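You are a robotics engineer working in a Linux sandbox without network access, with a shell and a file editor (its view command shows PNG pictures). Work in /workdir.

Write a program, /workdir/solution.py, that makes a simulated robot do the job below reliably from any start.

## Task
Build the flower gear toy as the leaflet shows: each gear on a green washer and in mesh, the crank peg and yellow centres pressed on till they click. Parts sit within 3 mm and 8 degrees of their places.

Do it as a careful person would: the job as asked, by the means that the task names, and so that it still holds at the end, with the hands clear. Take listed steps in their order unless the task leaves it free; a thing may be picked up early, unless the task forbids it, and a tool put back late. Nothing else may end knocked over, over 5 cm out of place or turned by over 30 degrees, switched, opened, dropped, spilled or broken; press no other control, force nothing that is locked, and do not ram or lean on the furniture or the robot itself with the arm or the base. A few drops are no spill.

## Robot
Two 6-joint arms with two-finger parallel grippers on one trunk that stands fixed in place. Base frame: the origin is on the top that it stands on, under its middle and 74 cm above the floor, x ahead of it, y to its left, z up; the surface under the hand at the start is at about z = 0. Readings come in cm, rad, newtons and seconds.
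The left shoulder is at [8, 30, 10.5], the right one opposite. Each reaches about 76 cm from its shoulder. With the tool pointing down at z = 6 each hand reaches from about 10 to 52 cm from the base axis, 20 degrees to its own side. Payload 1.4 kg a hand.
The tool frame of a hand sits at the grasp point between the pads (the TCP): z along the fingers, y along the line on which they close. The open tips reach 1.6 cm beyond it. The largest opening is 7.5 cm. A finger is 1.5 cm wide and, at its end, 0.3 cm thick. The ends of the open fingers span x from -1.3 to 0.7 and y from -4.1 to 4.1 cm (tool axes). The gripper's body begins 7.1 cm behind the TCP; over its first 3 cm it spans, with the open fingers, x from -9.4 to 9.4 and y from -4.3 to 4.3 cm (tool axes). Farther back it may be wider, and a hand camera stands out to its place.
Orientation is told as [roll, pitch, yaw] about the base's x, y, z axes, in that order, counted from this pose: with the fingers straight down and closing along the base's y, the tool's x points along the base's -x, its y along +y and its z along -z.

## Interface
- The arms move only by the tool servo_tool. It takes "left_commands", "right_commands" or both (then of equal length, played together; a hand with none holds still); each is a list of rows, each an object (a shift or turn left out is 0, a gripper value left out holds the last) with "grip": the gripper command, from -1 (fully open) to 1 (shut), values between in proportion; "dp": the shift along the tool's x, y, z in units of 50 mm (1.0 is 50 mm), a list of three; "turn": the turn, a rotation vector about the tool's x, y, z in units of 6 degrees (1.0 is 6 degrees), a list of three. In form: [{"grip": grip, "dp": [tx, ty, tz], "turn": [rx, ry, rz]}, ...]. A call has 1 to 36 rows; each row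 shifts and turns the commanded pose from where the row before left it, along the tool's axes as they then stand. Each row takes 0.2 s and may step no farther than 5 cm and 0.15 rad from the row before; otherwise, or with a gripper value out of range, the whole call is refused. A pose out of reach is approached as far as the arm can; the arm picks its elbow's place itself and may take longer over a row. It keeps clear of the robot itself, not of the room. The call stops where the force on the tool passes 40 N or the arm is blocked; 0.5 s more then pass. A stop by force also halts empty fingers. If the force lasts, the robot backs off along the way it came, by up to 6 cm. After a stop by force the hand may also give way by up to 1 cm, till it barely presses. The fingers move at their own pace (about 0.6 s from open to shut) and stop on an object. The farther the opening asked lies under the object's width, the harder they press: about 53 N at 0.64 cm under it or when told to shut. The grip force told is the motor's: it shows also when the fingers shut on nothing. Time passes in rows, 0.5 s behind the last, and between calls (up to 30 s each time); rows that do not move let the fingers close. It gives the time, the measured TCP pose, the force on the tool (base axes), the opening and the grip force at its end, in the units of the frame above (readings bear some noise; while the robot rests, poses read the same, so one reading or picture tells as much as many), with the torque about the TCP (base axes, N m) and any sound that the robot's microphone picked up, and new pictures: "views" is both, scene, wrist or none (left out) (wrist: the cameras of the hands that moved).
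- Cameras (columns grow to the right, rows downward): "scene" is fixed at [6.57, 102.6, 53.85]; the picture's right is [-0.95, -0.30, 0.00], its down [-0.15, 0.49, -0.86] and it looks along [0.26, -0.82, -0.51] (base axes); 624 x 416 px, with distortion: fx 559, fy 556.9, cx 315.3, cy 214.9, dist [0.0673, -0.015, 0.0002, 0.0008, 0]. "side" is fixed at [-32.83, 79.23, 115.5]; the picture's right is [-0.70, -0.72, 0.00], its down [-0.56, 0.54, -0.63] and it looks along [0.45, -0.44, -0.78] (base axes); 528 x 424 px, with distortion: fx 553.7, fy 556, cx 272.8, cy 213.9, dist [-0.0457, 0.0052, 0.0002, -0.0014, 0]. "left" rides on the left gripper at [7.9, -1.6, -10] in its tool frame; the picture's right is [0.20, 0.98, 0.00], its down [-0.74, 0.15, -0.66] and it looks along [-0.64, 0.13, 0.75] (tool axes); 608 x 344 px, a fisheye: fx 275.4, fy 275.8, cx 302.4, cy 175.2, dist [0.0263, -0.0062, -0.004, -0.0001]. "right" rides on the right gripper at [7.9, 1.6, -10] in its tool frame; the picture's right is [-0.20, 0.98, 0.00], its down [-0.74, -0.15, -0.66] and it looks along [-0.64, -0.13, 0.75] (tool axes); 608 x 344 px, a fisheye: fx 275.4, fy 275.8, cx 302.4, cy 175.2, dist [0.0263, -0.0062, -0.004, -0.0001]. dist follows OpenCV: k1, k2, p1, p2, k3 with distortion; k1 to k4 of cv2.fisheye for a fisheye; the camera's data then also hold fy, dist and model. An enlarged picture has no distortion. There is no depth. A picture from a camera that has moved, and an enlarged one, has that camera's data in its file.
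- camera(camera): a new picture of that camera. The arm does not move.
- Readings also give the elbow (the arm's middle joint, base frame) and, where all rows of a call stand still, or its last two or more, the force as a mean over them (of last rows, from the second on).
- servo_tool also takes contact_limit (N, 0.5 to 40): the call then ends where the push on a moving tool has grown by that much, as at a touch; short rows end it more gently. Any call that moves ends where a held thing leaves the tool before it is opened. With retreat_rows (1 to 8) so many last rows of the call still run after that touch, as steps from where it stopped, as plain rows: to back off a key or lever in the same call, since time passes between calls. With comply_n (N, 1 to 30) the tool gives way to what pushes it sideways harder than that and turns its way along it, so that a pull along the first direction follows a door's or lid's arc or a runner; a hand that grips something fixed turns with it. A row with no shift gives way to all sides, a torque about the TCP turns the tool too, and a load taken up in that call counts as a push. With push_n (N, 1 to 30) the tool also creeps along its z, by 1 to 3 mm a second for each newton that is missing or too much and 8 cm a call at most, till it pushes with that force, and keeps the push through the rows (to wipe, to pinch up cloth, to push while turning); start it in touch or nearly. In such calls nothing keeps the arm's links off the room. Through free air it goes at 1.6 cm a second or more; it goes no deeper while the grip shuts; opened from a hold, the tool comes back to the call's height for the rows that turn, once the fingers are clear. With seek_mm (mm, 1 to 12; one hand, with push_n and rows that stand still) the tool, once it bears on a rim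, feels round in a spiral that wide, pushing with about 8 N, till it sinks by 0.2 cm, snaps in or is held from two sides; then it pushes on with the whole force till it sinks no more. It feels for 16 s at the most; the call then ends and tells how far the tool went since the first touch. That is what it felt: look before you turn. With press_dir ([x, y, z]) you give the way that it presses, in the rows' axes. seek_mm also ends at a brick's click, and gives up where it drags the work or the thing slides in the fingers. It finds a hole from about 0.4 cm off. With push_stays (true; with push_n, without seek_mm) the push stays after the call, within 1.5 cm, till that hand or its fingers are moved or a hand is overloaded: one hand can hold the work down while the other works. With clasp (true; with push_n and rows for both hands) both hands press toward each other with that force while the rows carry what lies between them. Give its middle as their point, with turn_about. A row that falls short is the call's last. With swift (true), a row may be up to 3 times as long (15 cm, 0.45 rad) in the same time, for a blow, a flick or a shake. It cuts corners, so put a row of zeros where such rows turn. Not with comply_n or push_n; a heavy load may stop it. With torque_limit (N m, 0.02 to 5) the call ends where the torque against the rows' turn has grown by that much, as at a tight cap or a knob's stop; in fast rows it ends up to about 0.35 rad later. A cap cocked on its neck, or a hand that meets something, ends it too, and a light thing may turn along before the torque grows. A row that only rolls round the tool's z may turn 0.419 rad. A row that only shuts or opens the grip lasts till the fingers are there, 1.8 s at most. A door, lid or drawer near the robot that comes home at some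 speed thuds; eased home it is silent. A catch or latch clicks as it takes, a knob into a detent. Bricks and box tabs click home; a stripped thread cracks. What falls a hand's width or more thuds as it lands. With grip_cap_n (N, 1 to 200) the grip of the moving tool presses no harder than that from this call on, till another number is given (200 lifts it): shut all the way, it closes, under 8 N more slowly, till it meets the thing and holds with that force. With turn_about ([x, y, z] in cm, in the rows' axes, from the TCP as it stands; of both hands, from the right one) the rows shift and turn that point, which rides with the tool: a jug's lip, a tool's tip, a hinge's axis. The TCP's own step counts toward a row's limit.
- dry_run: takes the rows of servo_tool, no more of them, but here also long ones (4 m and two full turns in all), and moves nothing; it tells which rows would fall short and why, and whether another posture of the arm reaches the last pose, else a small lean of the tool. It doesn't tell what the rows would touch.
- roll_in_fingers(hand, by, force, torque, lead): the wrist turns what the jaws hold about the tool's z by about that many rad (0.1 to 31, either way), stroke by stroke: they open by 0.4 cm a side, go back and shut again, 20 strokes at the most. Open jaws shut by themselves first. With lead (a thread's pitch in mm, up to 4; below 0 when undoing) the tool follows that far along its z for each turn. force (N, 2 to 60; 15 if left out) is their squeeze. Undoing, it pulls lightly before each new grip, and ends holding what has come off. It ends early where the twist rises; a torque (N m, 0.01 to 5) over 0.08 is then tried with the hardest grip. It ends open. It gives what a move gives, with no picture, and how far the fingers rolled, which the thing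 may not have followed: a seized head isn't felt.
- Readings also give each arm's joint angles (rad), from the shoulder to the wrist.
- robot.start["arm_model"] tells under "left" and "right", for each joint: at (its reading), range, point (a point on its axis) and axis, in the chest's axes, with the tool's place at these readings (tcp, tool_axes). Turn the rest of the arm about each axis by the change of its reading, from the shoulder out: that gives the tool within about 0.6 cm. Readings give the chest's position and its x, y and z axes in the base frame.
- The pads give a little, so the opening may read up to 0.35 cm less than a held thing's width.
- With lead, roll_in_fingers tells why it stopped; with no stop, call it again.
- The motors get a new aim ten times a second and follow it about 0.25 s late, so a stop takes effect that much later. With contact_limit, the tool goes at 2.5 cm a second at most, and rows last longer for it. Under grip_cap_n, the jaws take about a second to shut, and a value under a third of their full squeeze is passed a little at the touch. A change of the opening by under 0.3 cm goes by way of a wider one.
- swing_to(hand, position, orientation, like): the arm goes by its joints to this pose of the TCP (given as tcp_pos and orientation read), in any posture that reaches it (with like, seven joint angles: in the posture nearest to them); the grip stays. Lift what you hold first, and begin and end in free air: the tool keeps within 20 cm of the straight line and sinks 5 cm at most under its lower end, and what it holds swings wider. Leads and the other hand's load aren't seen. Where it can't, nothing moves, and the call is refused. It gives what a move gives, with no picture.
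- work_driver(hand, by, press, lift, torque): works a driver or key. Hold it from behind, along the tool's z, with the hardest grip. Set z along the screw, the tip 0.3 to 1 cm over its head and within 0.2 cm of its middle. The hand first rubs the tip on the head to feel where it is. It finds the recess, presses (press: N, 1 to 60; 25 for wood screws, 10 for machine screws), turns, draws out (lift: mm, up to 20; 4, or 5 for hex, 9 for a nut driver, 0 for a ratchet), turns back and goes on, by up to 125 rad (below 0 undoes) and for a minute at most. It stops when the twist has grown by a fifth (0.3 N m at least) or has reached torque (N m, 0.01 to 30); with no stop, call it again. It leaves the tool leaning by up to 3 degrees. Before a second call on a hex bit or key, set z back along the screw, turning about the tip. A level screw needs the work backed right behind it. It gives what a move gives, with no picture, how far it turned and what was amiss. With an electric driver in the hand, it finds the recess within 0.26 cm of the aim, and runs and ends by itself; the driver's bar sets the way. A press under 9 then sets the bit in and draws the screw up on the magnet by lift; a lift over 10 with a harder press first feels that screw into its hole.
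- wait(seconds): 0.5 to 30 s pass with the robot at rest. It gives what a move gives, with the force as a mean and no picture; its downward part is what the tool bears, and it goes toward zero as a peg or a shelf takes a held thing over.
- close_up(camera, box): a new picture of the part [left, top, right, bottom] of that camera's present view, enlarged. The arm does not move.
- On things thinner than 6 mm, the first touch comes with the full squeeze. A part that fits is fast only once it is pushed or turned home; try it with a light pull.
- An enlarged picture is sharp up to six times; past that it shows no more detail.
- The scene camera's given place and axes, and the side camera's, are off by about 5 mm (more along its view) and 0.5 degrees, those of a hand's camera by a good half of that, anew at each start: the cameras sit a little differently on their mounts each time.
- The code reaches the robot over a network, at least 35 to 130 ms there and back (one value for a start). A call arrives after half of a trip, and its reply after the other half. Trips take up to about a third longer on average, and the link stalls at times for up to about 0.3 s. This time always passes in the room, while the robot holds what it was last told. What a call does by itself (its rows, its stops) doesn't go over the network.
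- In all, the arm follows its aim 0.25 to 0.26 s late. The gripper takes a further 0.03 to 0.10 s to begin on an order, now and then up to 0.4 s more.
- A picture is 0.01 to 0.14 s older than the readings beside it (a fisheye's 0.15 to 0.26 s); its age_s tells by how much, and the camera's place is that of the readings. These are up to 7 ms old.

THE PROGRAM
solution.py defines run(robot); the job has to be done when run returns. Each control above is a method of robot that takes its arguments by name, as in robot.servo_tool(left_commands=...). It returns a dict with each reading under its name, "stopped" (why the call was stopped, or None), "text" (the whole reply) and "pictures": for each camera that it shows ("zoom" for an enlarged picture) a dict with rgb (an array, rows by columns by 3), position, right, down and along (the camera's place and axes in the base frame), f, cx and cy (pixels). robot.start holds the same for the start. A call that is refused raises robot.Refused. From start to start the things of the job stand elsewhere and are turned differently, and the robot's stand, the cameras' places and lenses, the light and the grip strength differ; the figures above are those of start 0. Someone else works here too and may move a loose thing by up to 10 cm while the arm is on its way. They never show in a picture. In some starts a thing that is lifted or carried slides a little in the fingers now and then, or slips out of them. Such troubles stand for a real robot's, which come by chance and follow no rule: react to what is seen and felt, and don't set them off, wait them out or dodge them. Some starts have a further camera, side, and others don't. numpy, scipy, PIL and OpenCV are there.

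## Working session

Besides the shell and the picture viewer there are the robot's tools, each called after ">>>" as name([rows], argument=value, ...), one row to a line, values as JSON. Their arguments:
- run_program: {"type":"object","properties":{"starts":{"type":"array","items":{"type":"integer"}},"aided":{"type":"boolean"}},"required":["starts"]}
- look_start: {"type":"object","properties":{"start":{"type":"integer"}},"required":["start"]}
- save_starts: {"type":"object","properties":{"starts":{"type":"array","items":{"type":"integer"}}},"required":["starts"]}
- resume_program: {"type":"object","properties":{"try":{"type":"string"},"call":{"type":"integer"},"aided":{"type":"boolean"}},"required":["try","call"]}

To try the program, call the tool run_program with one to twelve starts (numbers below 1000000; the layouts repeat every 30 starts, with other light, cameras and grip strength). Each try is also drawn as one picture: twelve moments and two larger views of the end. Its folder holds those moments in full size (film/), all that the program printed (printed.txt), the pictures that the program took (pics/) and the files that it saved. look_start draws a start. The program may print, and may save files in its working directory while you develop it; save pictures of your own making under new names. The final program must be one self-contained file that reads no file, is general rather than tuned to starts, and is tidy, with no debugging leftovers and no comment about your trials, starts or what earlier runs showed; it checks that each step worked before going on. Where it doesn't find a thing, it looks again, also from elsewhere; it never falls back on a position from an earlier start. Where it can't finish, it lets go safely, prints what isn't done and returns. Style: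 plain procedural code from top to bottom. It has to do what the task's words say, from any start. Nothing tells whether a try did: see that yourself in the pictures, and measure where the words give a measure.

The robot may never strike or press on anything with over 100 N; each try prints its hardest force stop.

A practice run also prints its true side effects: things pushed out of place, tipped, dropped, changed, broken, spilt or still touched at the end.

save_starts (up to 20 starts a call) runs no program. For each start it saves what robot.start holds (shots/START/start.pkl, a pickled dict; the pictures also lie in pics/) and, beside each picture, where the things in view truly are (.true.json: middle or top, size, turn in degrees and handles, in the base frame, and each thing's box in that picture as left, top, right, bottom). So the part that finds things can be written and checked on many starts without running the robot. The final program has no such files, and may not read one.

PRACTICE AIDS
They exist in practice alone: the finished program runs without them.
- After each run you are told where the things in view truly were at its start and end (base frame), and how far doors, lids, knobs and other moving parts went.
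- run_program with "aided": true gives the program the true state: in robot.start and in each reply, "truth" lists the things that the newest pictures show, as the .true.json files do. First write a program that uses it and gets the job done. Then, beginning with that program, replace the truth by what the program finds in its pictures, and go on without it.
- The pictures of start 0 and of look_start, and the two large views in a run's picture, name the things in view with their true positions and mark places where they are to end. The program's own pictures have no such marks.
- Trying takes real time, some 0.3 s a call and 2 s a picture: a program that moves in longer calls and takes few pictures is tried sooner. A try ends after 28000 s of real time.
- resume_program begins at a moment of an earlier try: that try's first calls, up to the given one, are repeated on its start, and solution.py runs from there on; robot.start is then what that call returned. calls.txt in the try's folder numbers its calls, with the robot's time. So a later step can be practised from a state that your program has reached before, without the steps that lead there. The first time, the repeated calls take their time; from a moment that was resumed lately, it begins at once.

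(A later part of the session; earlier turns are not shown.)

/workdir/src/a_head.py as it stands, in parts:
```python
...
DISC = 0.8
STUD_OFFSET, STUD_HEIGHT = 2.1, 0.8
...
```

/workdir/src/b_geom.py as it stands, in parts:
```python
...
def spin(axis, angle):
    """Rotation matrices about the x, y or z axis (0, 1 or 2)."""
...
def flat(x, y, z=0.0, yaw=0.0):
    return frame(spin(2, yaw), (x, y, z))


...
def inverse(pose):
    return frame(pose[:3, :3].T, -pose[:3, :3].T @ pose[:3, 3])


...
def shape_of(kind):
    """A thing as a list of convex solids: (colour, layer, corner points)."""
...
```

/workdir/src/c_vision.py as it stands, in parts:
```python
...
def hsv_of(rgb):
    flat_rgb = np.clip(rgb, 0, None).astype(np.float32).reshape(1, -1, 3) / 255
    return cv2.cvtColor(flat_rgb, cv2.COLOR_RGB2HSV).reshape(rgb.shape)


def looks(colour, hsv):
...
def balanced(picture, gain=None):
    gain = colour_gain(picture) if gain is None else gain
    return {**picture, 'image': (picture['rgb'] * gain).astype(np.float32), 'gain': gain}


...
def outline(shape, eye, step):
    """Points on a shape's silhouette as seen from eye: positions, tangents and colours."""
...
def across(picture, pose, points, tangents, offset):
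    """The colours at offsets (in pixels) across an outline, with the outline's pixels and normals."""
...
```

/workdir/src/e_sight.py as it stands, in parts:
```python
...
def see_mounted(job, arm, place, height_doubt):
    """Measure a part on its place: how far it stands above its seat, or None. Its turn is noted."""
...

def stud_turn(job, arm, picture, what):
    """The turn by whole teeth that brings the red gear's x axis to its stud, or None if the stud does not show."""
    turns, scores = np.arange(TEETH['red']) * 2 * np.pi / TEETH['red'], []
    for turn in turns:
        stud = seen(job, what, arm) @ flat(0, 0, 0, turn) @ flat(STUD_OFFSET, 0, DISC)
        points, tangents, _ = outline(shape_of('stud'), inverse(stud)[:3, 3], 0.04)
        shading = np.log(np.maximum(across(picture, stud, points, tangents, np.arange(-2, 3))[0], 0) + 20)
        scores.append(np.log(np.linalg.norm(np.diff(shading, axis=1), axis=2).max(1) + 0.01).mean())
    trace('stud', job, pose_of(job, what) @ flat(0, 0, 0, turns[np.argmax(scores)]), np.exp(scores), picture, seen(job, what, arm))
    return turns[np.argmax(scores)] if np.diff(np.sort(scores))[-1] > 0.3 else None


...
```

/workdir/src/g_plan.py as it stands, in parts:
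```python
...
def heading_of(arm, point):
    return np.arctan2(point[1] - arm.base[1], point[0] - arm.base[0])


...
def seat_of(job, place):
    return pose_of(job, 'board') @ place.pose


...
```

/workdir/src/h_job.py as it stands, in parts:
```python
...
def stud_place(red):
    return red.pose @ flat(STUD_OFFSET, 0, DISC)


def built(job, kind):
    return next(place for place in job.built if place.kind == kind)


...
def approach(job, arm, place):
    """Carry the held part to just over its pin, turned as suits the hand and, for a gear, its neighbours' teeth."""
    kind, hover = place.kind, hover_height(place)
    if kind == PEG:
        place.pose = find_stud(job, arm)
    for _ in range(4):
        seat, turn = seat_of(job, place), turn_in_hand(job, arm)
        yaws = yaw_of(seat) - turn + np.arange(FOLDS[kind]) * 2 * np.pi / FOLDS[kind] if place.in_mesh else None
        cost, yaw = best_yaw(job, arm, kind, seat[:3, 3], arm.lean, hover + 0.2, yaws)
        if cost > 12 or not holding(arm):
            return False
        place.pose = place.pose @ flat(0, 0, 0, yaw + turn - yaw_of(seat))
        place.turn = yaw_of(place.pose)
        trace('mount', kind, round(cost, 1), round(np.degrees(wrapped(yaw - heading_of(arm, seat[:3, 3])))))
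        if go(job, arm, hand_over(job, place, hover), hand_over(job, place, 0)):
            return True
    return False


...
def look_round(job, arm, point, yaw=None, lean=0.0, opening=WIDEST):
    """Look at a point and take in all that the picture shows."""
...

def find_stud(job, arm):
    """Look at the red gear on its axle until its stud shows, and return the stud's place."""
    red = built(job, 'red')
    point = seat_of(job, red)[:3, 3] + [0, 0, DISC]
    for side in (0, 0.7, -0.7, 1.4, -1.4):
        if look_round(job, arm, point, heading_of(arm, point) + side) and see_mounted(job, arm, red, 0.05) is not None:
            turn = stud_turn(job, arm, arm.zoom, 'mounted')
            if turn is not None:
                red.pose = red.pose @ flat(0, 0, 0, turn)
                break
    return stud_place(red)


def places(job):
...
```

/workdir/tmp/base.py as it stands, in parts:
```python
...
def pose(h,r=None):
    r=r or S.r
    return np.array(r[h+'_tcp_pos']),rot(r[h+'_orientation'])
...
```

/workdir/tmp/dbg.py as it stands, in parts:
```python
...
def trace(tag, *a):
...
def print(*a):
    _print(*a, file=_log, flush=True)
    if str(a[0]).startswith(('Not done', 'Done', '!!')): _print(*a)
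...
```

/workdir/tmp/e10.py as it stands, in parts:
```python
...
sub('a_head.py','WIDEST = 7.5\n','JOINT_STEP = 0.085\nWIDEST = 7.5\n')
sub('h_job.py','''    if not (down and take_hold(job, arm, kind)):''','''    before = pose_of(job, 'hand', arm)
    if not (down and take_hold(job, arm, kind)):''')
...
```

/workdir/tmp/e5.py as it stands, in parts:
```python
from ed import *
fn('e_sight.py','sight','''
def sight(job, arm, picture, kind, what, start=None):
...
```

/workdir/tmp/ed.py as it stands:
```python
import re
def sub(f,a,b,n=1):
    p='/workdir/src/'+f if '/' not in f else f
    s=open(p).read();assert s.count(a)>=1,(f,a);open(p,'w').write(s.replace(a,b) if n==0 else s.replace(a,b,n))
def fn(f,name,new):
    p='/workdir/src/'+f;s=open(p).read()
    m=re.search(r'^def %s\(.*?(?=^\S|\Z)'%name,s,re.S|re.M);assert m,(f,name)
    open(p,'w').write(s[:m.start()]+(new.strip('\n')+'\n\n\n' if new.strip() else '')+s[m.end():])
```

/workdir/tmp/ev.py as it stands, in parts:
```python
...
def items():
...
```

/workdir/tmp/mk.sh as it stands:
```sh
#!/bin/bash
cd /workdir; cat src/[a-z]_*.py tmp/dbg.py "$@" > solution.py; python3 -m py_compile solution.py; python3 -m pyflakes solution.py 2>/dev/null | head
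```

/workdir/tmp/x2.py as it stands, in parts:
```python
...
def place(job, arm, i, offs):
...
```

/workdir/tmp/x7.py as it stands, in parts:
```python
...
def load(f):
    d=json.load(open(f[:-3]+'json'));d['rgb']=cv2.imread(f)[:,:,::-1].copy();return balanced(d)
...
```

```bash
cd /workdir/tmp && cat tr.py big.py; python3 - <<'E'
import pickle,glob,cv2,numpy as np
ims=[]
for d in sorted(glob.glob('/workdir/runs/030_*')):
    T=pickle.load(open(d+'/trace.pkl','rb'))
    s=[t for t in T if t[0]=='sight' and isinstance(t[-1],str) and t[-1]=='stud']
    im=s[-1][2]['rgb']
    ims.append(cv2.resize(im,(500,500),interpolation=cv2.INTER_CUBIC))
cv2.imwrite('a.png',np.vstack([np.hstack(ims[:3]),np.hstack(ims[3:6])])[...,::-1])
E
```

```text
import sys,pickle,glob,cv2,numpy as np
sys.path.insert(0,'/workdir')
ns={'trace':lambda *a:0};exec(''.join(open(f).read() for f in sorted(glob.glob('/workdir/src/[a-z]_*.py'))),ns);globals().update(ns)
def drawn(t,n):
    if t[0]=='tips':
        im=t[1]['rgb'][:,:,::-1].copy()
        for u in t[2]: cv2.circle(im,tuple(np.round(u).astype(int)),3,(0,255,255),1)
    else:
        _,kind,pic,pose=t[:4];im=pic['rgb'][:,:,::-1].copy();sh=shape_of(kind) if kind!='stud' else stud_shape()
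        P,D,C=outline(sh,inverse(pose)[:3,3],4*np.linalg.norm(pose[:3,3])/pic['f'])
        ok,e,_=edges(balanced(pic,pic['gain']),pose,P,D,C,3)
        for u,o in zip(pixels(pic,moved(pose,P)),ok): cv2.circle(im,tuple(np.round(u).astype(int)),1 if im.shape[0]>400 else 0,(0,255,255) if o else (255,0,0),-1)
    cv2.putText(im,'#%d'%n,(5,20),0,.7,(0,0,255),2);return im
if __name__=='__main__':
    T=pickle.load(open(glob.glob('/workdir/runs/%s*/trace.pkl'%sys.argv[1])[0],'rb'))
    ims=[drawn(T[int(n)],int(n)) for n in sys.argv[2:]]
    rows=[]
    for i in range(0,len(ims),3):
        r=ims[i:i+3];H=max(x.shape[0] for x in r);c=np.zeros((H,608*3,3),np.uint8)
        for k,x in enumerate(r): c[:x.shape[0],608*k:608*k+x.shape[1]]=x[:,:608]
        rows.append(c)
    im=np.vstack(rows)[:,:608*min(3,len(ims))];cv2.imwrite('/workdir/tmp/a.png',cv2.resize(im,None,fx=.75,fy=.75,interpolation=cv2.INTER_AREA) if len(ims)>3 else im)
from tr import *
T=pickle.load(open(glob.glob('/workdir/runs/%s*/trace.pkl'%sys.argv[1])[0],'rb'))
ims=[]
for n in sys.argv[2:]:
    t=T[int(n)];_,kind,pic,pose=t[:4];im=pic['rgb'][:,:,::-1];k=400/max(im.shape[:2]);im=cv2.resize(im,None,fx=k,fy=k,interpolation=cv2.INTER_CUBIC);c=np.zeros((400,400,3),np.uint8);c[:im.shape[0],:im.shape[1]]=im[:400,:400]
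    P,D,C=outline(shape_of(kind),inverse(pose)[:3,3],0.2)
    for u in pixels(pic,moved(pose,P)): cv2.circle(c,tuple(np.round((u+.5)*k-.5).astype(int)),1,(0,255,255),-1)
    if kind=='red':
        u=pixels(pic,moved(pose,[STUD_OFFSET,0,DISC+.8]));cv2.circle(c,tuple(np.round((u+.5)*k-.5).astype(int)),4,(255,255,0),1)
    cv2.putText(c,'#'+n,(5,20),0,.7,(255,0,0),2);ims.append(c)
while len(ims)%4: ims.append(np.zeros_like(ims[0]))
cv2.imwrite('/workdir/tmp/a.png',np.vstack([np.hstack(ims[i:i+4]) for i in range(0,len(ims),4)]))
```

View /workdir/tmp/a.png

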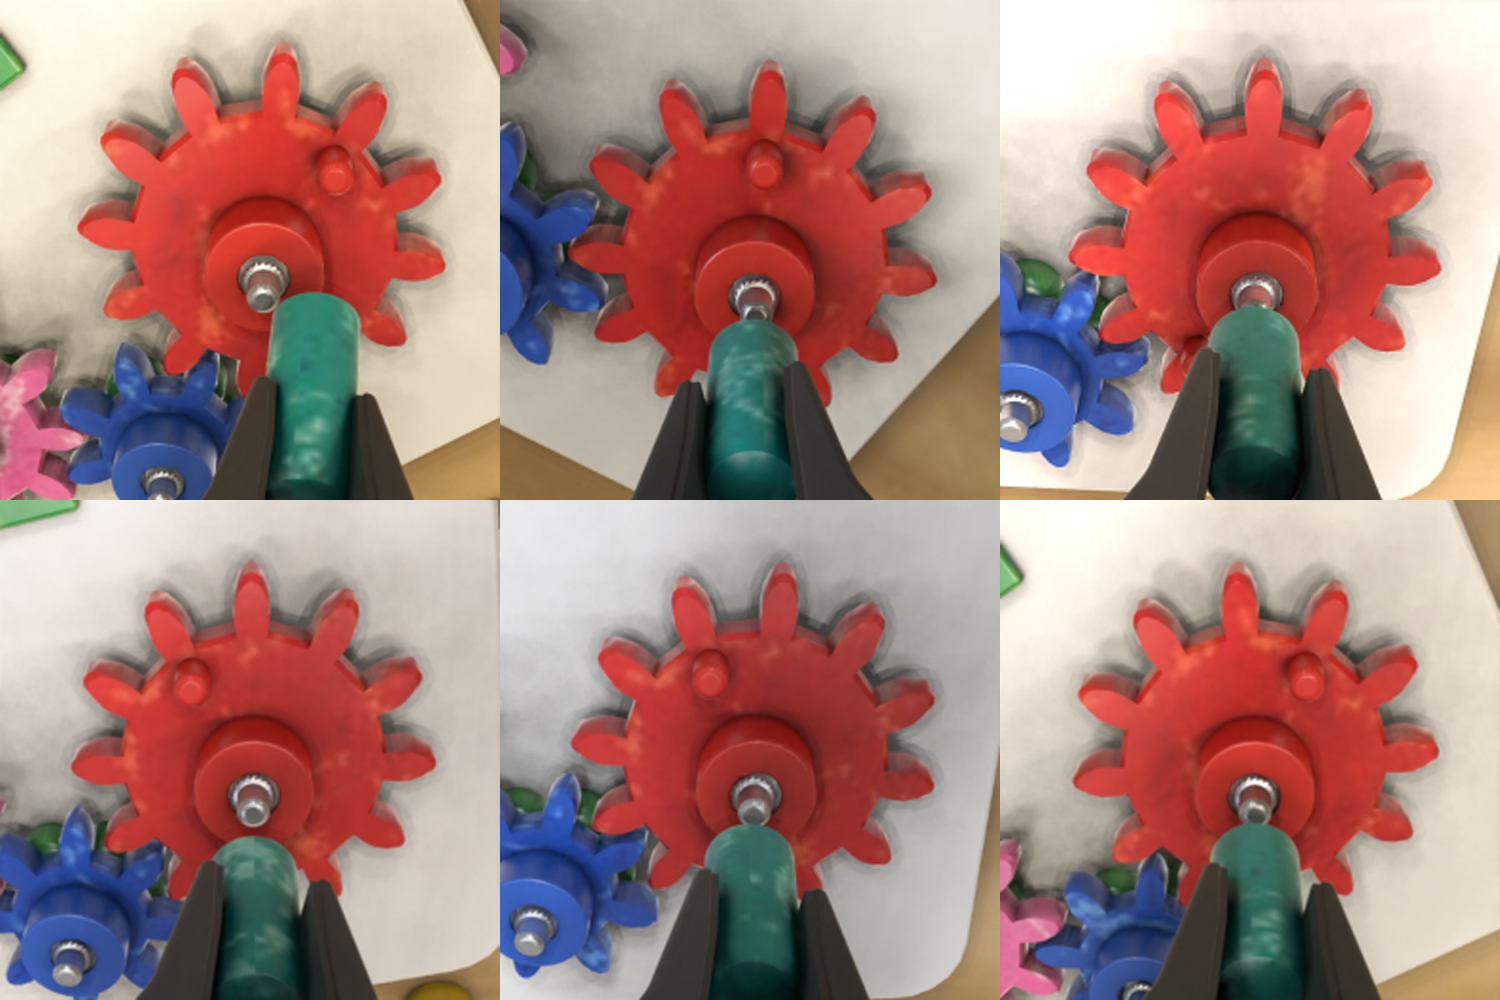

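```bash
cd /workdir/tmp && cat > st.py <<'E'
from tr import *
def scores(picture,pose,mask):
    out=[]
    for turn in np.arange(12)*np.pi/6:
        stud=pose@flat(0,0,0,turn)@flat(STUD_OFFSET,0,DISC)
        points,tangents,_=outline(shape_of('stud'),inverse(stud)[:3,3],0.04)
        profile=across(picture,stud,points,tangents,np.arange(-2,3))[0]
        shading=np.log(np.maximum(profile,0)+20)
        e=np.linalg.norm(np.diff(shading,axis=1),axis=2).max(1)
        hsv=hsv_of(profile)
        if mask==1:
            ok=~(looks('dark',hsv)|looks('teal',hsv)).any(1); e=np.where(ok,e,0.02)
        if mask==2:
            ok=looks('red',hsv).all(1); e=np.where(ok,e,0.02)
        out.append(np.log(e+0.01).mean())
    return np.array(out)
for d in sorted(glob.glob('/workdir/runs/0[23][067]_*')):
    try:T=pickle.load(open(d+'/trace.pkl','rb'))
    except: continue
    if d.split('/')[-1][:3] not in ('027','030'): continue
    for t in T:
        if t[0]=='sight' and isinstance(t[-1],str) and t[-1]=='stud':
            p=balanced(t[2],t[2]['gain']);r=[]
            for m in (0,1,2):
                s=scores(p,t[3],m);o=np.sort(s);r.append('%2d %.2f %.2f (%.3f)'%(s.argmax(),o[-1]-o[-2],o[-1]-np.median(s),np.exp(np.median(s))))
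            print(d[-11:],' | '.join(r))
E
python3 st.py
```

```text
027_start48  5 1.32 1.69 (0.053) |  5 1.32 1.69 (0.053) |  5 1.73 1.88 (0.044)
027_start48  0 0.69 1.74 (0.053) |  0 0.69 1.80 (0.050) |  0 1.64 1.97 (0.042)
027_start50  1 1.51 1.88 (0.049) |  1 1.51 1.88 (0.049) |  1 1.27 1.54 (0.041)
027_start50  0 0.65 1.55 (0.059) |  0 1.41 1.76 (0.047) |  0 1.53 1.83 (0.044)
027_start51  6 1.58 2.05 (0.043) |  6 1.58 2.05 (0.043) |  6 1.86 2.14 (0.039)
027_start51  0 0.64 1.63 (0.055) |  0 1.34 1.74 (0.049) |  0 1.56 1.83 (0.045)
027_start52  2 1.26 1.62 (0.051) |  2 1.26 1.65 (0.050) |  2 1.06 1.33 (0.043)
027_start52  0 1.28 1.94 (0.061) |  0 1.29 1.98 (0.053) |  0 0.51 0.90 (0.050)
027_start53  1 1.39 1.75 (0.045) |  1 1.39 1.75 (0.045) |  1 1.00 1.48 (0.037)
027_start53  0 1.20 1.97 (0.060) |  0 1.28 2.10 (0.049) |  0 0.68 1.13 (0.047)
027_start55  8 0.86 1.39 (0.054) |  8 0.86 1.39 (0.054) |  8 1.01 1.56 (0.046)
027_start55  0 0.83 1.47 (0.056) |  0 0.83 1.64 (0.047) |  0 1.32 1.78 (0.041)
027_start56  5 1.16 1.62 (0.051) |  5 1.33 1.63 (0.050) |  5 1.56 1.69 (0.047)
027_start56  0 0.54 1.47 (0.063) |  0 0.67 1.61 (0.054) |  0 1.56 1.66 (0.052)
027_start57  6 1.06 1.55 (0.049) |  6 1.06 1.55 (0.049) |  6 1.47 1.68 (0.043)
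027_start57  0 0.84 1.74 (0.056) |  0 0.84 1.78 (0.054) |  0 1.70 1.89 (0.048)
027_start58  8 1.46 1.72 (0.051) |  8 1.56 1.72 (0.051) |  8 1.81 1.96 (0.040)
027_start58  0 0.75 1.57 (0.057) |  0 0.82 1.67 (0.051) |  0 1.46 1.89 (0.041)
027_start59  0 1.83 2.13 (0.044) |  0 1.83 2.13 (0.044) |  0 1.33 1.77 (0.038)
027_start59  0 0.80 1.77 (0.054) |  0 0.94 1.82 (0.051) |  0 1.67 1.97 (0.044)
030_start51  6 1.57 2.09 (0.043) |  6 1.57 2.09 (0.043) |  6 1.85 2.19 (0.039)
030_start51  0 0.33 1.84 (0.043) |  0 1.50 1.95 (0.038) |  0 1.73 1.98 (0.037)
030_start56  5 1.20 1.67 (0.048) |  5 1.37 1.67 (0.048) |  5 1.57 1.71 (0.046)
030_start56  0 0.44 1.54 (0.053) |  0 1.28 1.63 (0.049) |  0 1.49 1.76 (0.043)
030_start61 11 1.27 2.07 (0.050) | 11 1.27 2.08 (0.050) | 11 1.32 1.58 (0.043)
030_start61  0 0.76 1.51 (0.047) |  0 0.95 1.07 (0.042) |  0 0.74 0.97 (0.037)
030_start62  8 1.42 1.81 (0.045) |  8 1.42 1.81 (0.045) |  8 1.68 1.99 (0.038)
030_start62  0 0.36 1.38 (0.052) |  0 1.18 1.62 (0.041) |  0 1.35 1.67 (0.039)
030_start66  9 1.36 1.76 (0.047) |  9 1.49 1.81 (0.045) |  9 1.70 1.96 (0.039)
030_start66  0 0.82 1.56 (0.047) |  0 1.29 1.75 (0.038) |  0 1.52 1.79 (0.037)
030_start68  3 1.36 1.84 (0.042) |  3 1.32 1.80 (0.042) |  3 1.47 1.62 (0.038)
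030_start68  0 0.36 1.45 (0.047) |  0 0.67 1.58 (0.041) |  0 1.43 1.67 (0.038)
```

```bash
cd /workdir/tmp && sed -i 's/ok=~(looks(.dark.,hsv)|looks(.teal.,hsv)).any(1); e=np.where(ok,e,0.02)/ok=looks("red",hsv).all(1); e=np.where(ok,e,np.minimum(e,0.07))/' st.py && python3 st.py | awk '{print $1,$7,$8,$12,$13}' | paste - - -
python3 - <<'E'
from ed import *
sub('e_sight.py',"""        shading = np.log(np.maximum(across(picture, stud, points, tangents, np.arange(-2, 3))[0], 0) + 20)
        scores.append(np.log(np.linalg.norm(np.diff(shading, axis=1), axis=2).max(1) + 0.01).mean())
""","""        profile = across(picture, stud, points, tangents, np.arange(-2, 3))[0]
        contrast = np.linalg.norm(np.diff(np.log(np.maximum(profile, 0) + 20), axis=1), axis=2).max(1)
        all_red = looks('red', hsv_of(profile)).all(1)
        scores.append(np.log(np.where(all_red, contrast, np.minimum(contrast, 0.07)) + 0.01).mean())
""") if 'def stud_turn' in open('/workdir/src/e_sight.py').read() else print('no')
sub('e_sight.py',"np.diff(np.sort(scores))[-1] > 0.3","np.diff(np.sort(scores))[-1] > 0.45")
fn('h_job.py','find_stud','''
def find_stud(job, arm):
    """Look at the red gear from beyond its axle, so that the hand hides none of it, and return the stud's place."""
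    red = built(job, 'red')
    middle = seat_of(job, red)[:3, 3] + [0, 0, DISC]
    for yaw in heading_of(arm, middle) + np.array([0, 0.7, -0.7, 1.4, -1.4]):
        if look_round(job, arm, middle + spin(2, yaw) @ [2.5, 0, 0], yaw):
            turn = None if see_mounted(job, arm, red, 0.05) is None else stud_turn(job, arm, arm.zoom, 'mounted')
            if turn is not None:
                red.pose = red.pose @ flat(0, 0, 0, turn)
                break
    return stud_place(red)
''')
E
grep -n 'def stud_turn' ../src/*
```

```text
027_start48 5 1.48 5 1.73	027_start48 0 1.34 0 1.64	027_start50 1 1.29 1 1.27
027_start50 0 1.35 0 1.53	027_start51 6 1.66 6 1.86	027_start51 0 1.27 0 1.56
027_start52 2 1.07 2 1.06	027_start52 0 0.68 0 0.51	027_start53 1 1.21 1 1.00
027_start53 0 0.79 0 0.68	027_start55 8 0.95 8 1.01	027_start55 0 1.07 0 1.32
027_start56 5 1.42 5 1.56	027_start56 0 1.25 0 1.56	027_start57 6 1.24 6 1.47
027_start57 0 1.51 0 1.70	027_start58 8 1.65 8 1.81	027_start58 0 1.21 0 1.46
027_start59 0 1.55 0 1.33	027_start59 0 1.43 0 1.67	030_start51 6 1.68 6 1.85
030_start51 0 1.27 0 1.73	030_start56 5 1.43 5 1.57	030_start56 0 1.19 0 1.49
030_start61 11 1.29 11 1.32	030_start61 0 0.66 0 0.74	030_start62 8 1.68 8 1.68
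030_start62 0 0.93 0 1.35	030_start66 9 1.56 9 1.70	030_start66 0 1.12 0 1.52
030_start68 3 1.44 3 1.47	030_start68 0 1.02 0 1.43	
../src/e_sight.py:71:def stud_turn(job, arm, picture, what):
```

```bash
cd /workdir && grep -n 'go failed\|dry run\| plan \|== placed' runs/030_start56/log.txt | cut -c1-200 | head -90
```

```text
42:   plan green [ 41.6  -15.45] right 1.1 lean 0 yaw -13 None
47:   plan green [ 41.79 -15.36] right 1.1 lean 0 yaw -4 None
51:   plan green [ 41.79 -15.36] right 1.6 lean 0 yaw 32 None
56:   plan green [ 12.48 -16.39] right 1.8 lean 0 yaw -56 None
61:   plan green [ 12.47 -16.38] right 1.3 lean 0 yaw -47 None
108:== placed green 112s -0.13 turn 0.6 true None
109:   plan green [ 42.28 -22.04] right 1.5 lean 0 yaw -3 None
114:   plan green [ 42.28 -22.01] right 1.1 lean 0 yaw -3 None
150:== placed green 141s -0.12 turn 0.4 true None
151:   plan green [ 13.02 -38.04] right 5.4 lean 0 yaw -50 None
155:   plan green [ 13.23 -38.2 ] right 4.3 lean 0 yaw -50 None
157:   dry run right hand would fall short: row 6, 7, 8, 10 (row 6: the arm would meet the robot's body; short by 0.4 cm and 0.017 rad; no clear posture reaches the last pose from here;
159:   dry run right hand would fall short: row 22, 24 (row 22: the arm would meet the robot's body; short by 0.7 cm and 0.0 rad; no clear posture reaches the last pose from here; it do
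161:   dry run right hand would fall short: row 15, 16 (row 15: the arm would meet the robot's body; short by 0.7 cm and 0.0 rad; no clear posture reaches the last pose from here; it do
163:   dry run right hand would fall short: row 22, 24 (row 22: the arm would meet the robot's body; short by 0.7 cm and 0.0 rad; no clear posture reaches the last pose from here; it do
165:   dry run right hand would fall short: row 15, 16 (row 15: the arm would meet the robot's body; short by 0.7 cm and 0.0 rad; no clear posture reaches the last pose from here; it do
167:   dry run right hand would fall short: row 15, 16 (row 15: the arm would meet the robot's body; short by 0.7 cm and 0.0 rad; no clear posture reaches the last pose from here; it do
169:   dry run right hand would fall short: row 20, 21 (row 20: the arm would meet the robot's body; short by 0.8 cm and 0.017 rad; no clear posture reaches the last pose from here; it 
171:   dry run right hand would fall short: row 20, 21 (row 20: the arm would meet the robot's body; short by 0.8 cm and 0.017 rad; no clear posture reaches the last pose from here; it 
172:! go failed right [ 13.25 -38.05   3.5 ]
173:   plan green [ 13.23 -38.2 ] right 4.7 lean 0 yaw 58 None
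177:   dry run right hand would fall short: row 20 (row 20: the arm would meet the robot's body; short by 0.9 cm and 0.0 rad; another posture of the arm reaches the last pose)
180:   dry run right hand would fall short: row 20 (row 20: the arm would meet the robot's body; short by 0.9 cm and 0.0 rad; another posture of the arm reaches the last pose)
182:   dry run right hand would fall short: row 20 (row 20: the arm would meet the robot's body; short by 0.9 cm and 0.0 rad; another posture of the arm reaches the last pose)
184:   dry run right hand would fall short: row 21 (row 21: the arm would meet the robot's body; short by 0.9 cm and 0.017 rad; another posture of the arm reaches the last pose)
186:   dry run right hand would fall short: row 21 (row 21: the arm would meet the robot's body; short by 0.9 cm and 0.017 rad; another posture of the arm reaches the last pose)
187:   dry run right hand would fall short: row 6, 7, 8, 9, 10, 11, 12, 13, 14, 15, 16, 17, 18, 19 (row 6: the arm would meet the robot's body; short by 0.1 cm and 0.087 rad; another po
188:   dry run right hand would fall short: row 6, 7, 8, 9, 10, 11, 12, 13, 14, 15, 16, 17, 18, 19 (row 6: the arm would meet the robot's body; short by 0.1 cm and 0.087 rad; another po
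189:! go failed right [ 13.08 -38.23   3.5 ]
190:   plan green [ 13.23 -38.2 ] right 4.9 lean -14 yaw 58 None
232:== placed green 182s -0.04 turn -0.1 true None
233:   plan green [ 42.69 -38.21] right 1.6 lean 0 yaw 13 None
237:   plan green [ 42.67 -38.26] right 1.2 lean 0 yaw 13 None
275:== placed green 214s -0.05 turn -0.2 true None
276:   plan green [ 34.22 -46.48] right 1.5 lean 0 yaw -6 None
280:   plan green [ 34.28 -46.51] right 1.1 lean 0 yaw -6 None
318:== placed green 246s -0.06 turn 0.5 true None
320:   plan purple [13.02  8.73] right 0.4 lean 0 yaw 0 None
324:   plan purple [13.03  8.56] right 0.0 lean 0 yaw 0 None
366:== placed purple 282s -0.06 turn 0.4 true None
368:   plan pink [31.39 23.14] left 2.4 lean 0 yaw 0 [27.  6.  0.]
375:   plan pink [31.17 23.26] left 2.0 lean 0 yaw 0 [27.  6.  0.]
401:   plan pink [27.03  5.88] right 0.8 lean 0 yaw -63 None
408:   plan pink [27.28  5.95] right 0.0 lean 0 yaw 0 None
426:! go failed right [ 29.26 -15.5    9.01]
435:   plan pink [26.04  4.19] right 0.0 lean 0 yaw 0 None
440:   plan pink [26.03  4.11] right 0.0 lean 0 yaw 0 None
488:== placed pink 400s -0.03 turn 0.9 true None
490:   plan red [17.54 -6.59] right 0.4 lean 0 yaw 0 None
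498:   plan red [17.5  -6.64] right 0.2 lean 0 yaw -41 None
534:== placed red 429s -0.05 turn -1.5 true None
536:   plan orange [55.17 15.23] left 4.1 lean 10 yaw 50 [27.  6.  0.]
542:   plan orange [55.19 15.2 ] left 3.7 lean 10 yaw 50 [27.  6.  0.]
545:! go failed left [54.86 14.98  4.6 ]
546:   plan orange [55.19 15.2 ] left 4.1 lean 10 yaw 60 [27.  6.  0.]
550:   plan orange [54.96 15.01] left 3.9 lean 10 yaw 70 [27.  6.  0.]
553:! go failed left [54.72 14.69  4.6 ]
554:   plan orange [54.96 15.01] left 4.3 lean 10 yaw 60 [27.  6.  0.]
558:   plan orange [54.99 14.77] left 4.2 lean 32 yaw 20 [27.  6.  0.]
595:   plan orange [27.42  5.59] right 1.8 lean 0 yaw 56 None
601:   plan orange [28.42  5.23] right 1.1 lean 0 yaw 0 None
637:== placed orange 582s -0.03 turn -2.1 true None
639:   plan blue [38.13 10.13] left 2.9 lean 20 yaw 0 None
646:   plan blue [37.74 10.11] left 2.5 lean 20 yaw 0 None
727:== placed blue 695s 0.0 turn -1.4 true None
728:   plan teal [ 40.18 -42.29] right 0.4 lean 0 yaw 0 None
734:   plan teal [ 39.93 -42.32] right 0.0 lean 0 yaw 0 None
784:== placed teal 736s 0.15 turn -4.8 true None
785:   plan yellow [ 19.97 -13.74] right 0.6 lean 0 yaw 40 None
790:   plan yellow [ 19.9  -13.72] right 0.2 lean 0 yaw 40 None
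824:== placed yellow 764s 0.01 turn 0.3 true None
825:   plan yellow [ 16.44 -22.94] right 0.6 lean 0 yaw -50 None
830:   plan yellow [ 16.52 -22.94] right 0.2 lean 0 yaw -50 None
864:== placed yellow 794s -0.03 turn -0.2 true None
865:   plan yellow [ 41.88 -30.62] right 0.4 lean 0 yaw 0 None
869:   plan yellow [ 41.87 -30.61] right 0.0 lean 0 yaw 0 None
905:== placed yellow 822s -0.01 turn -0.3 true None
906:   plan yellow [ 48.77 -37.83] right 0.5 lean 0 yaw -20 None
910:   plan yellow [ 48.86 -37.87] right 0.1 lean 0 yaw -20 None
946:== placed yellow 852s 0.0 turn 0.0 true None
947:   plan yellow [ 24.1  -47.83] right 0.4 lean 0 yaw 0 None
951:   plan yellow [ 24.17 -47.84] right 0.0 lean 0 yaw 0 None
985:== placed yellow 880s 0.01 turn -1.5 true None
```

```bash
cd /workdir && sed -n 534,727p runs/030_start56/log.txt | cut -c1-170 | grep -v 'sight\|located\|board '
```

```text
== placed red 429s -0.05 turn -1.5 true None
   phases orange [ 0.59 -0.59]
   plan orange [55.17 15.23] left 4.1 lean 10 yaw 50 [27.  6.  0.]
   route 0 99 [1.57 7.95] 1.57 [11.45  6.17] 6.17
      . 443s c253 r lag [-5 -9 10 -2  5  3] w 2.98 F [1. 1. 1.]  
   route 0 99 [21.53  1.59] 1.59 [ 5.87 20.11] 5.87
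      . 447s c255 l lag [  7  19 -22   9   2   3] w 3.07 F [-4.  2. -2.]  
   plan orange [55.19 15.2 ] left 3.7 lean 10 yaw 50 [27.  6.  0.]
   route 0 99 [1.89 0.89] 0.81 [20.15 18.99] 17.79
      . 461s c257 l lag [  3  39 -46  33 -10   0] w 3.07 F [-7.  3. -2.]  
! go failed left [54.86 14.98  4.6 ]
   plan orange [55.19 15.2 ] left 4.1 lean 10 yaw 60 [27.  6.  0.]
   route 0 99 [0.56 1.17] 0.56 [19.18 19.46] 18.07
      . 475s c260 l lag [-1 -7  7 -5  7  4] w 3.07 F [ 4. -2.  1.]  
   plan orange [54.96 15.01] left 3.9 lean 10 yaw 70 [27.  6.  0.]
   route 0 99 [1.31 0.95] 0.95 [19.42 18.78] 18.78
      . 489s c262 l lag [ -2  39 -48  86   2   3] w 3.07 F [-8.  3. -2.]  
! go failed left [54.72 14.69  4.6 ]
   plan orange [54.96 15.01] left 4.3 lean 10 yaw 60 [27.  6.  0.]
   route 0 99 [0.7 1.3] 0.7 [19.16 19.5 ] 18.6
      . 502s c265 l lag [ 0 -9 12 -2  8 -4] w 3.07 F [ 4. -2.  2.]  
   plan orange [54.99 14.77] left 4.2 lean 32 yaw 20 [27.  6.  0.]
   route 0 99 [1.11 1.06] 1.02 [19.48 22.56] 19.45
      . 516s c267 l lag [ 2 17  9 -7 -6 -2] w 3.07 F [0. 0. 1.]  
      . 518s c268 l lag [ 4 14  6 -6  8  4] w 3.07 F [ 1. -1.  1.]  
      . 520s c269 l lag [ 3 21  7 -7 13  4] w 3.07 F [-1. -1.  1.]  
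      . 521s c270 l lag [ 3 23 11 -1 11  4] w 3.02 F [-0. -1.  3.]  
   touch 0.11 0.5 0.1
   astride [ 0.36 -0.1  -0.12]
      . 523s c271 l lag [  4  12  10 -14   8   6] w 3.04 F [-1.  0.  0.]  
      . 525s c272 l lag [  4  14  26 -16   8   6] w 3.04 F [ 1. -1.  3.]  
   touch 0.08 0.5 0.09
   astride [ 0.37 -0.13 -0.15]
      . 526s c273 l lag [ 5 11  9 -9  3  5] w 3.04 F [-0.  0.  1.]  
      . 528s c274 l lag [ 4 17 17 -2  3  7] w 3.04 F [ 1. -1.  3.]  
   touch 0.07 0.5 0.08
   astride [ 0.45 -0.06 -0.2 ]
      . 530s c275 l lag [ 3 18 15  7  4  3] w 1.88 F [ 0. -1.  3.]  
      . 532s c276 l lag [  1 -22  -9   7  -2  -2] w 1.82 F [-1.  0. -2.]  
   held orange [-0.69  0.    0.  ] [-0.    0.   13.74]
      . 533s c278 l lag [  1 -18 -14  14  -2  -1] w 1.82 F [ 1. -1. -2.]  
   route 2.5 99 [1.45 5.92] 1.37 [22.44  8.42] 8.42
      . 538s c280 l lag [  0   6   8 -12   3  -2] w 1.82 F [ 0. -0.  1.]  
   held orange [ 0.09 -0.06  0.08] [ 0.59  0.76 25.2 ]
      . 541s c282 l lag [  3   5  11 -12   9   6] w 1.82 F [-0.  1.  1.]  
      . 542s c283 l lag [  3  18  28 -15   9   4] w 1.82 F [-1.  1.  6.]  
   touch 0.28 0.5 0.15
      . 544s c284 l lag [ 1 11  6 -1 11  7] w 1.82 F [-2.  1.  2.]  
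      . 545s c285 l lag [ 0  9  6 -1 11  7] w 3.04 F [-1.  1.  1.]  
      . 546s c286 l lag [  0 -15  -7   7   0  -1] w 3.04 F [-0. -2. -2.]  
   plan orange [27.42  5.59] right 1.8 lean 0 yaw 56 None
   route 0 99 [ 1.4  21.59] 1.4 [8.54 5.97] 5.97
      . 551s c288 l lag [ 4  6 -6  2  3  1] w 3.04 F [-0. -1. -1.]  
   route 0 99 [7.87 5.4 ] 3.75 [6.22 7.73] 6.22
      . 556s c290 r lag [ 1  6 -7  2 -2  3] w 2.98 F [-0. -0.  0.]  
   plan orange [28.42  5.23] right 1.1 lean 0 yaw 0 None
   route None 99 [5.47 1.  ] 1.0 [7.91 9.76] 7.91
      . 560s c292 r lag [-4 10  4 -9 -4 -6] w 2.98 F [-1. -1. -0.]  
      . 562s c293 r lag [ 6  9  1 -4  8  3] w 2.98 F [2. 1. 0.]  
      . 564s c294 r lag [  7  14  23 -32   8   2] w 2.98 F [3. 4. 8.]  
   touch 0.08 0.5 0.06
   astride [-0.1  -0.06  0.08]
      . 566s c295 r lag [  6  14  24 -33   4   2] w 2.02 F [2. 2. 6.]  
      . 568s c296 r lag [  0 -14 -20  14   1  -1] w 1.97 F [-0. -0. -2.]  
   held orange [ 0.09 -0.01 -0.  ] [  0.02   0.16 -46.89]
   mount orange 1.1 21
   route 0 99 [5.01 0.8 ] 0.8 [9.86 9.87] 9.78
      . 572s c299 r lag [-2  1  5 -3  0 -1] w 1.97 F [1. 1. 1.]  
      . 574s c300 r lag [ 7 12  7 -7  6  4] w 1.96 F [ 0. -1.  1.]  
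   held orange [ 0.09 -0.02 -0.01] [  0.12   0.18 -46.93]
   over True [0.03 0.01 0.04]
      . 576s c302 r lag [ 6  9  8 -8  6  8] w 1.96 F [ 0. -0.  1.]  
   sunk [0.01 0.04 1.44] pin 2.54
      . 578s c303 r lag [  6  16  14 -19   7   7] w 1.96 F [ 1. -0.  5.]  
   down -0.35 [-0.02  0.04  0.02]
      . 579s c304 r lag [ 7 12  5 -7  7  4] w 1.96 F [-0. -1.  3.]  
      . 580s c305 r lag [ 6 11  6 -6  6  2] w 3.01 F [0. 0. 3.]  
      . 582s c306 r lag [  1 -14 -14  12  -1  -2] w 3.00 F [-0.  0. -2.]  
   mounted orange [-0.02  0.03 -0.03] [-0.66  0.55 -2.11]
== placed orange 582s -0.03 turn -2.1 true None
   phases blue [-1.11  1.11]
   plan blue [38.13 10.13] left 2.9 lean 20 yaw 0 None
   route 0 99 [1.55 7.95] 1.55 [9.84 6.19] 6.19
      . 586s c309 r lag [-1 -6  2  7 -1 -5] w 3.00 F [ 2. -1.  1.]  
   route 0 99 [21.56  5.44] 5.44 [ 5.99 14.33] 5.99
      . 590s c311 l lag [ 1  1 -7  1 -3 -7] w 3.04 F [ 0. -0.  0.]  
   plan blue [37.74 10.11] left 2.5 lean 20 yaw 0 None
   route None 99 [5.32 1.04] 1.04 [14.17 15.87] 14.17
      . 593s c313 l lag [-2 12  6 -8 -7 -8] w 3.04 F [0. 0. 1.]  
      . 595s c314 l lag [  6   9  15 -17   5   4] w 3.04 F [-1. -1.  1.]  
      . 597s c315 l lag [  6  16  29 -37   3   2] w 3.04 F [-0. -0.  7.]  
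   touch 0.07 0.5 0.07
   astride [ 0.08 -0.01  0.05]
      . 599s c316 l lag [  5  18  24 -23   4   2] w 1.90 F [-1. -0.  6.]  
      . 601s c317 l lag [  0 -15 -11   9  -2   1] w 1.86 F [ 0. -0. -2.]  
   held blue [-0.29  0.02 -0.02] [ 0.09  0.1  69.66]
   mount blue 0.7 -1
   route 0 99 [8.56 0.8 ] 0.8 [16.19  6.2 ] 6.2
      . 605s c320 l lag [ -1 -20  30 -22   0  -1] w 1.86 F [ 1. -2.  0.]  
      . 607s c321 l lag [  3 -19   1  -6  10   8] w 1.86 F [ 1. -4.  0.]  
   held blue [-0.27  0.02 -0.03] [ 0.23  0.2  69.87]
   over True [ 0.12  0.14 -0.42]
      . 609s c323 l lag [  5 -22  16 -17   9   7] w 1.86 F [ 1. -3. -0.]  
   aligned [-0.04 -0.01 -0.14]
      . 611s c324 l lag [  4 -16  31 -31   9   6] w 1.86 F [ 2. -4.  3.]  
   sunk [-0.01 -0.06  2.  ] pin 2.54
      . 612s c325 l lag [  4  -7  35 -36  10   6] w 1.86 F [ 1. -3.  5.]  
   down 0.8958839922257913 [-0.   -0.06  1.95]
      . 620s c326 l lag [ -1  -5  15 -18  17  12] w 1.86 F [ 1. -1.  2.]  
   wiggled 0 [-0.02 -0.25  2.  ]
      . 621s c327 l lag [  2   0  21 -25  17   8] w 1.86 F [ 1. -3.  5.]  
   down 0.9016608517198264 [-0.03 -0.07  1.96]
      . 629s c328 l lag [ 14  27 -16   6   3 -16] w 1.85 F [ 2. -2.  2.]  
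      . 636s c329 l lag [  3  12   9 -18  15   5] w 1.85 F [-2.  4. -0.]  
   wiggled 1 [ 0.13 -0.15  2.02]
      . 638s c330 l lag [  0  -8  35 -37  18   8] w 1.85 F [ 1. -3.  4.]  
   down 0.923281007774833 [0.09 0.01 1.93]
      . 645s c331 l lag [-11  -9  25 -36  87 211] w 1.85 F [-2.  3.  1.]  
      . 648s c332 l lag [ -2  -3  19 -26  13   7] w 1.85 F [ 2. -4.  4.]  
   wiggled 2 [ 0.1  -0.    1.99]
      . 649s c333 l lag [  1  -2  27 -30  15   7] w 1.85 F [ 1. -2.  3.]  
   down 0.8897169789696204 [0.1  0.01 1.96]
      . 657s c334 l lag [  12   17    3  -19  -38 -146] w 1.85 F [-1. -1.  3.]  
      . 665s c335 l lag [  8   3  26 -38  64 161] w 1.85 F [1. 2. 2.]  
      . 667s c336 l lag [  3   3  27 -37  19   6] w 1.85 F [ 0. -3.  5.]  
   wiggled 3 [ 0.09 -0.03  2.03]
      . 668s c337 l lag [  0  -3  26 -28  20   8] w 1.85 F [ 2. -3.  4.]  
   down 0.9269031694265553 [ 0.07 -0.03  1.95]
      . 669s c338 l lag [ 1  3 -1  3  0 -2] w 1.85 F [-2.  3. -2.]  
      . 671s c339 l lag [  4 -26  13 -11   9   8] w 1.85 F [ 2. -5.  1.]  
   held blue [-0.27  0.03 -0.04] [ 0.19  0.42 69.26]
   over True [ 0.04 -0.08 -0.39]
      . 673s c341 l lag [  1 -22   2  -5  13  10] w 1.85 F [ 3. -3.  1.]  
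   aligned [ 0.06  0.09 -0.37]
      . 674s c342 l lag [  4 -16  -2   0   6   2] w 1.85 F [ 3. -6.  1.]  
   aligned [-0.02 -0.09 -0.11]
      . 676s c343 l lag [  3 -20  15 -17   9   6] w 1.85 F [ 1. -0.  0.]  
   aligned [-0.    0.04  0.17]
      . 678s c344 l lag [  2 -19  28 -30  10   6] w 1.85 F [ 1. -4.  4.]  
   sunk [0.02 0.06 1.95] pin 2.54
      . 679s c345 l lag [  3  -7  28 -33   9   6] w 1.85 F [ 1. -4.  4.]  
   down 0.8526870715957551 [0.01 0.06 1.89]
      . 687s c346 l lag [  1 -28  21 -22  12  16] w 1.85 F [ 1. -2.  0.]  
      . 688s c347 l lag [  0 -25  11 -13   9   6] w 1.85 F [-0.  0. -1.]  
   wiggled 0 [-0.02  0.08  1.02]
      . 690s c348 l lag [  2   3  36 -39  12   2] w 1.85 F [-1.  1.  6.]  
   down -0.35 [-0.02  0.07 -0.08]
      . 691s c349 l lag [ 3 13  7 -9 12  5] w 1.85 F [-2.  3.  1.]  
      . 693s c350 l lag [ 4 13  7 -9 13  1] w 2.94 F [-2.  3.  0.]  
      . 695s c351 l lag [  1  10 -10  14   2   0] w 2.94 F [-2.  4. -1.]  
   mounted blue [-0.02 -0.01  0.  ] [ 0.26  0.16 -1.44]
== placed blue 695s 0.0 turn -1.4 true None
```

```bash
cd /workdir && ls shots | tr '\n' ' '; ls shots/26 shots/26/pics runs/030_start56 runs/030_start56/film; python3 - <<'E'
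import json,glob
for f in sorted(glob.glob('/workdir/shots/26/pics/*scene*.true.json')):
    for t in json.load(open(f)):
        if not any(k in t['name'] for k in ('washer','centre','petal')): print({k:v for k,v in t.items() if k!='box'})
E
grep leaflet runs/030_start56/log.txt; sed -n 255,262p runs/030_start56/calls.txt | cut -c1-200
```

```text
0 1 10 11 12 13 14 15 16 17 18 19 2 20 21 22 23 24 25 26 27 28 29 3 4 5 6 7 8 9 runs/030_start56:
calls.txt
film
film.png
log.txt
pics
printed.txt
solution.py
trace.pkl

runs/030_start56/film:
00_0s.png
01_47s.png
02_76s.png
03_113s.png
04_158s.png
05_222s.png
06_278s.png
07_384s.png
08_541s.png
09_710s.png
10_789s.png
11_883s.png

shots/26:
pics
start.pkl

shots/26/pics:
000_left.json
000_left.png
000_left.true.json
000_right.json
000_right.png
000_right.true.json
000_scene.json
000_scene.png
000_scene.true.json
000_side.json
000_side.png
000_side.true.json
   leaflet 0.9186852 [ 51.  -12.5] 2.0
   leaflet 0.9356541 [ 51. -13.] 2.0
255 447.4 s servo_tool
256 457.8 s dry_run
257 460.6 s servo_tool
258 472.2 s swing_to
259 472.3 s dry_run
260 474.9 s servo_tool
261 485.8 s dry_run
262 488.6 s servo_toolTraceback (most recent call last):
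  File "<stdin>", line 4, in <module>
  File "<stdin>", line 4, in <genexpr>
TypeError: string indices must be integers, not 'str'
```

View /workdir/runs/030_start56/film.png

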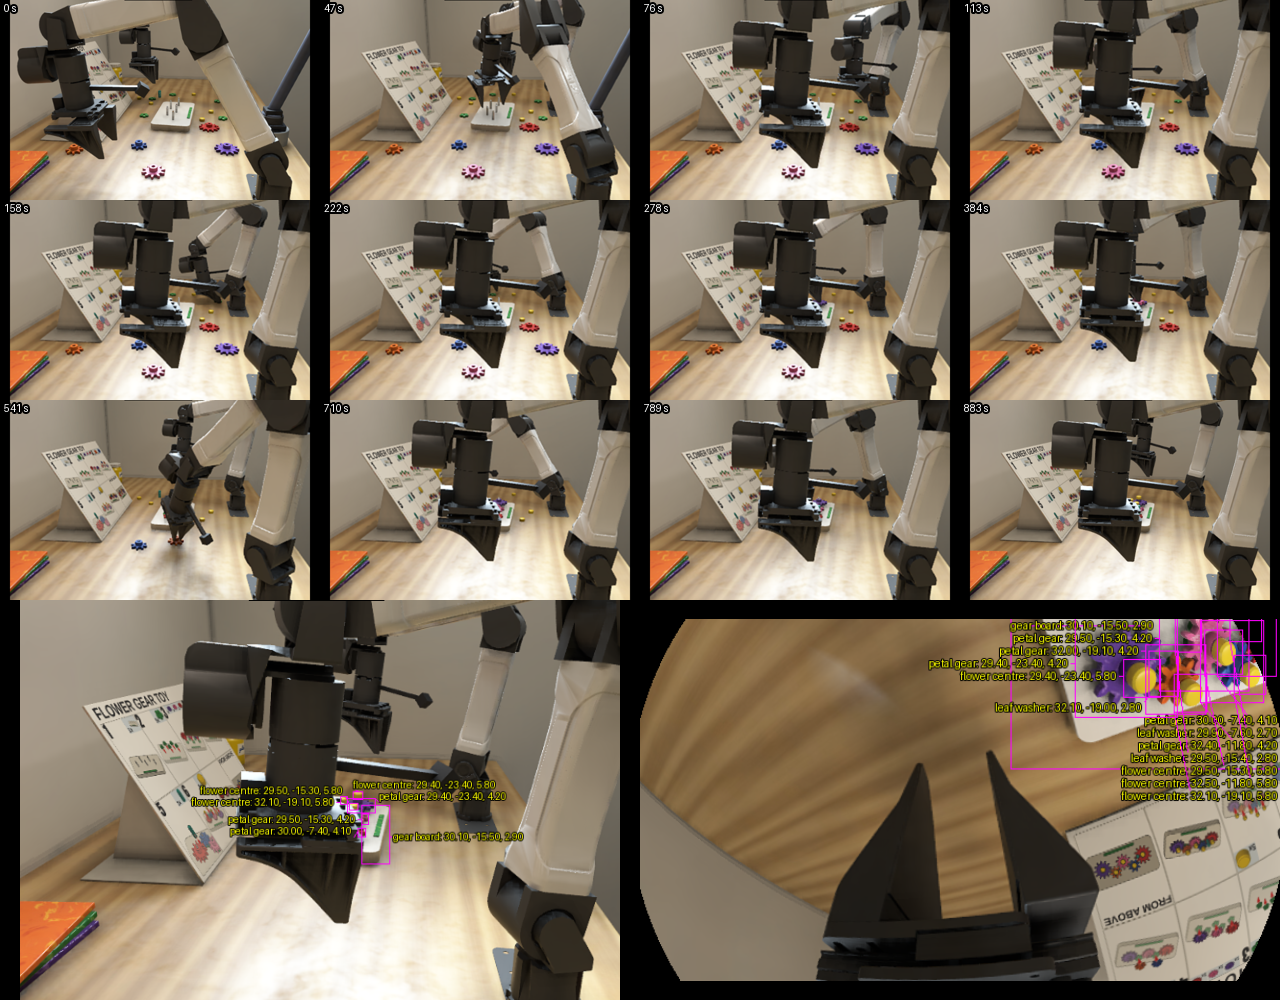

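```bash
cd /workdir && sed -i 's/ or r\[.time_s.\] > 1400/ or r["time_s"] > 2000/' tmp/dbg.py && tmp/mk.sh tmp/inj.py
```

```text
(no output)
```

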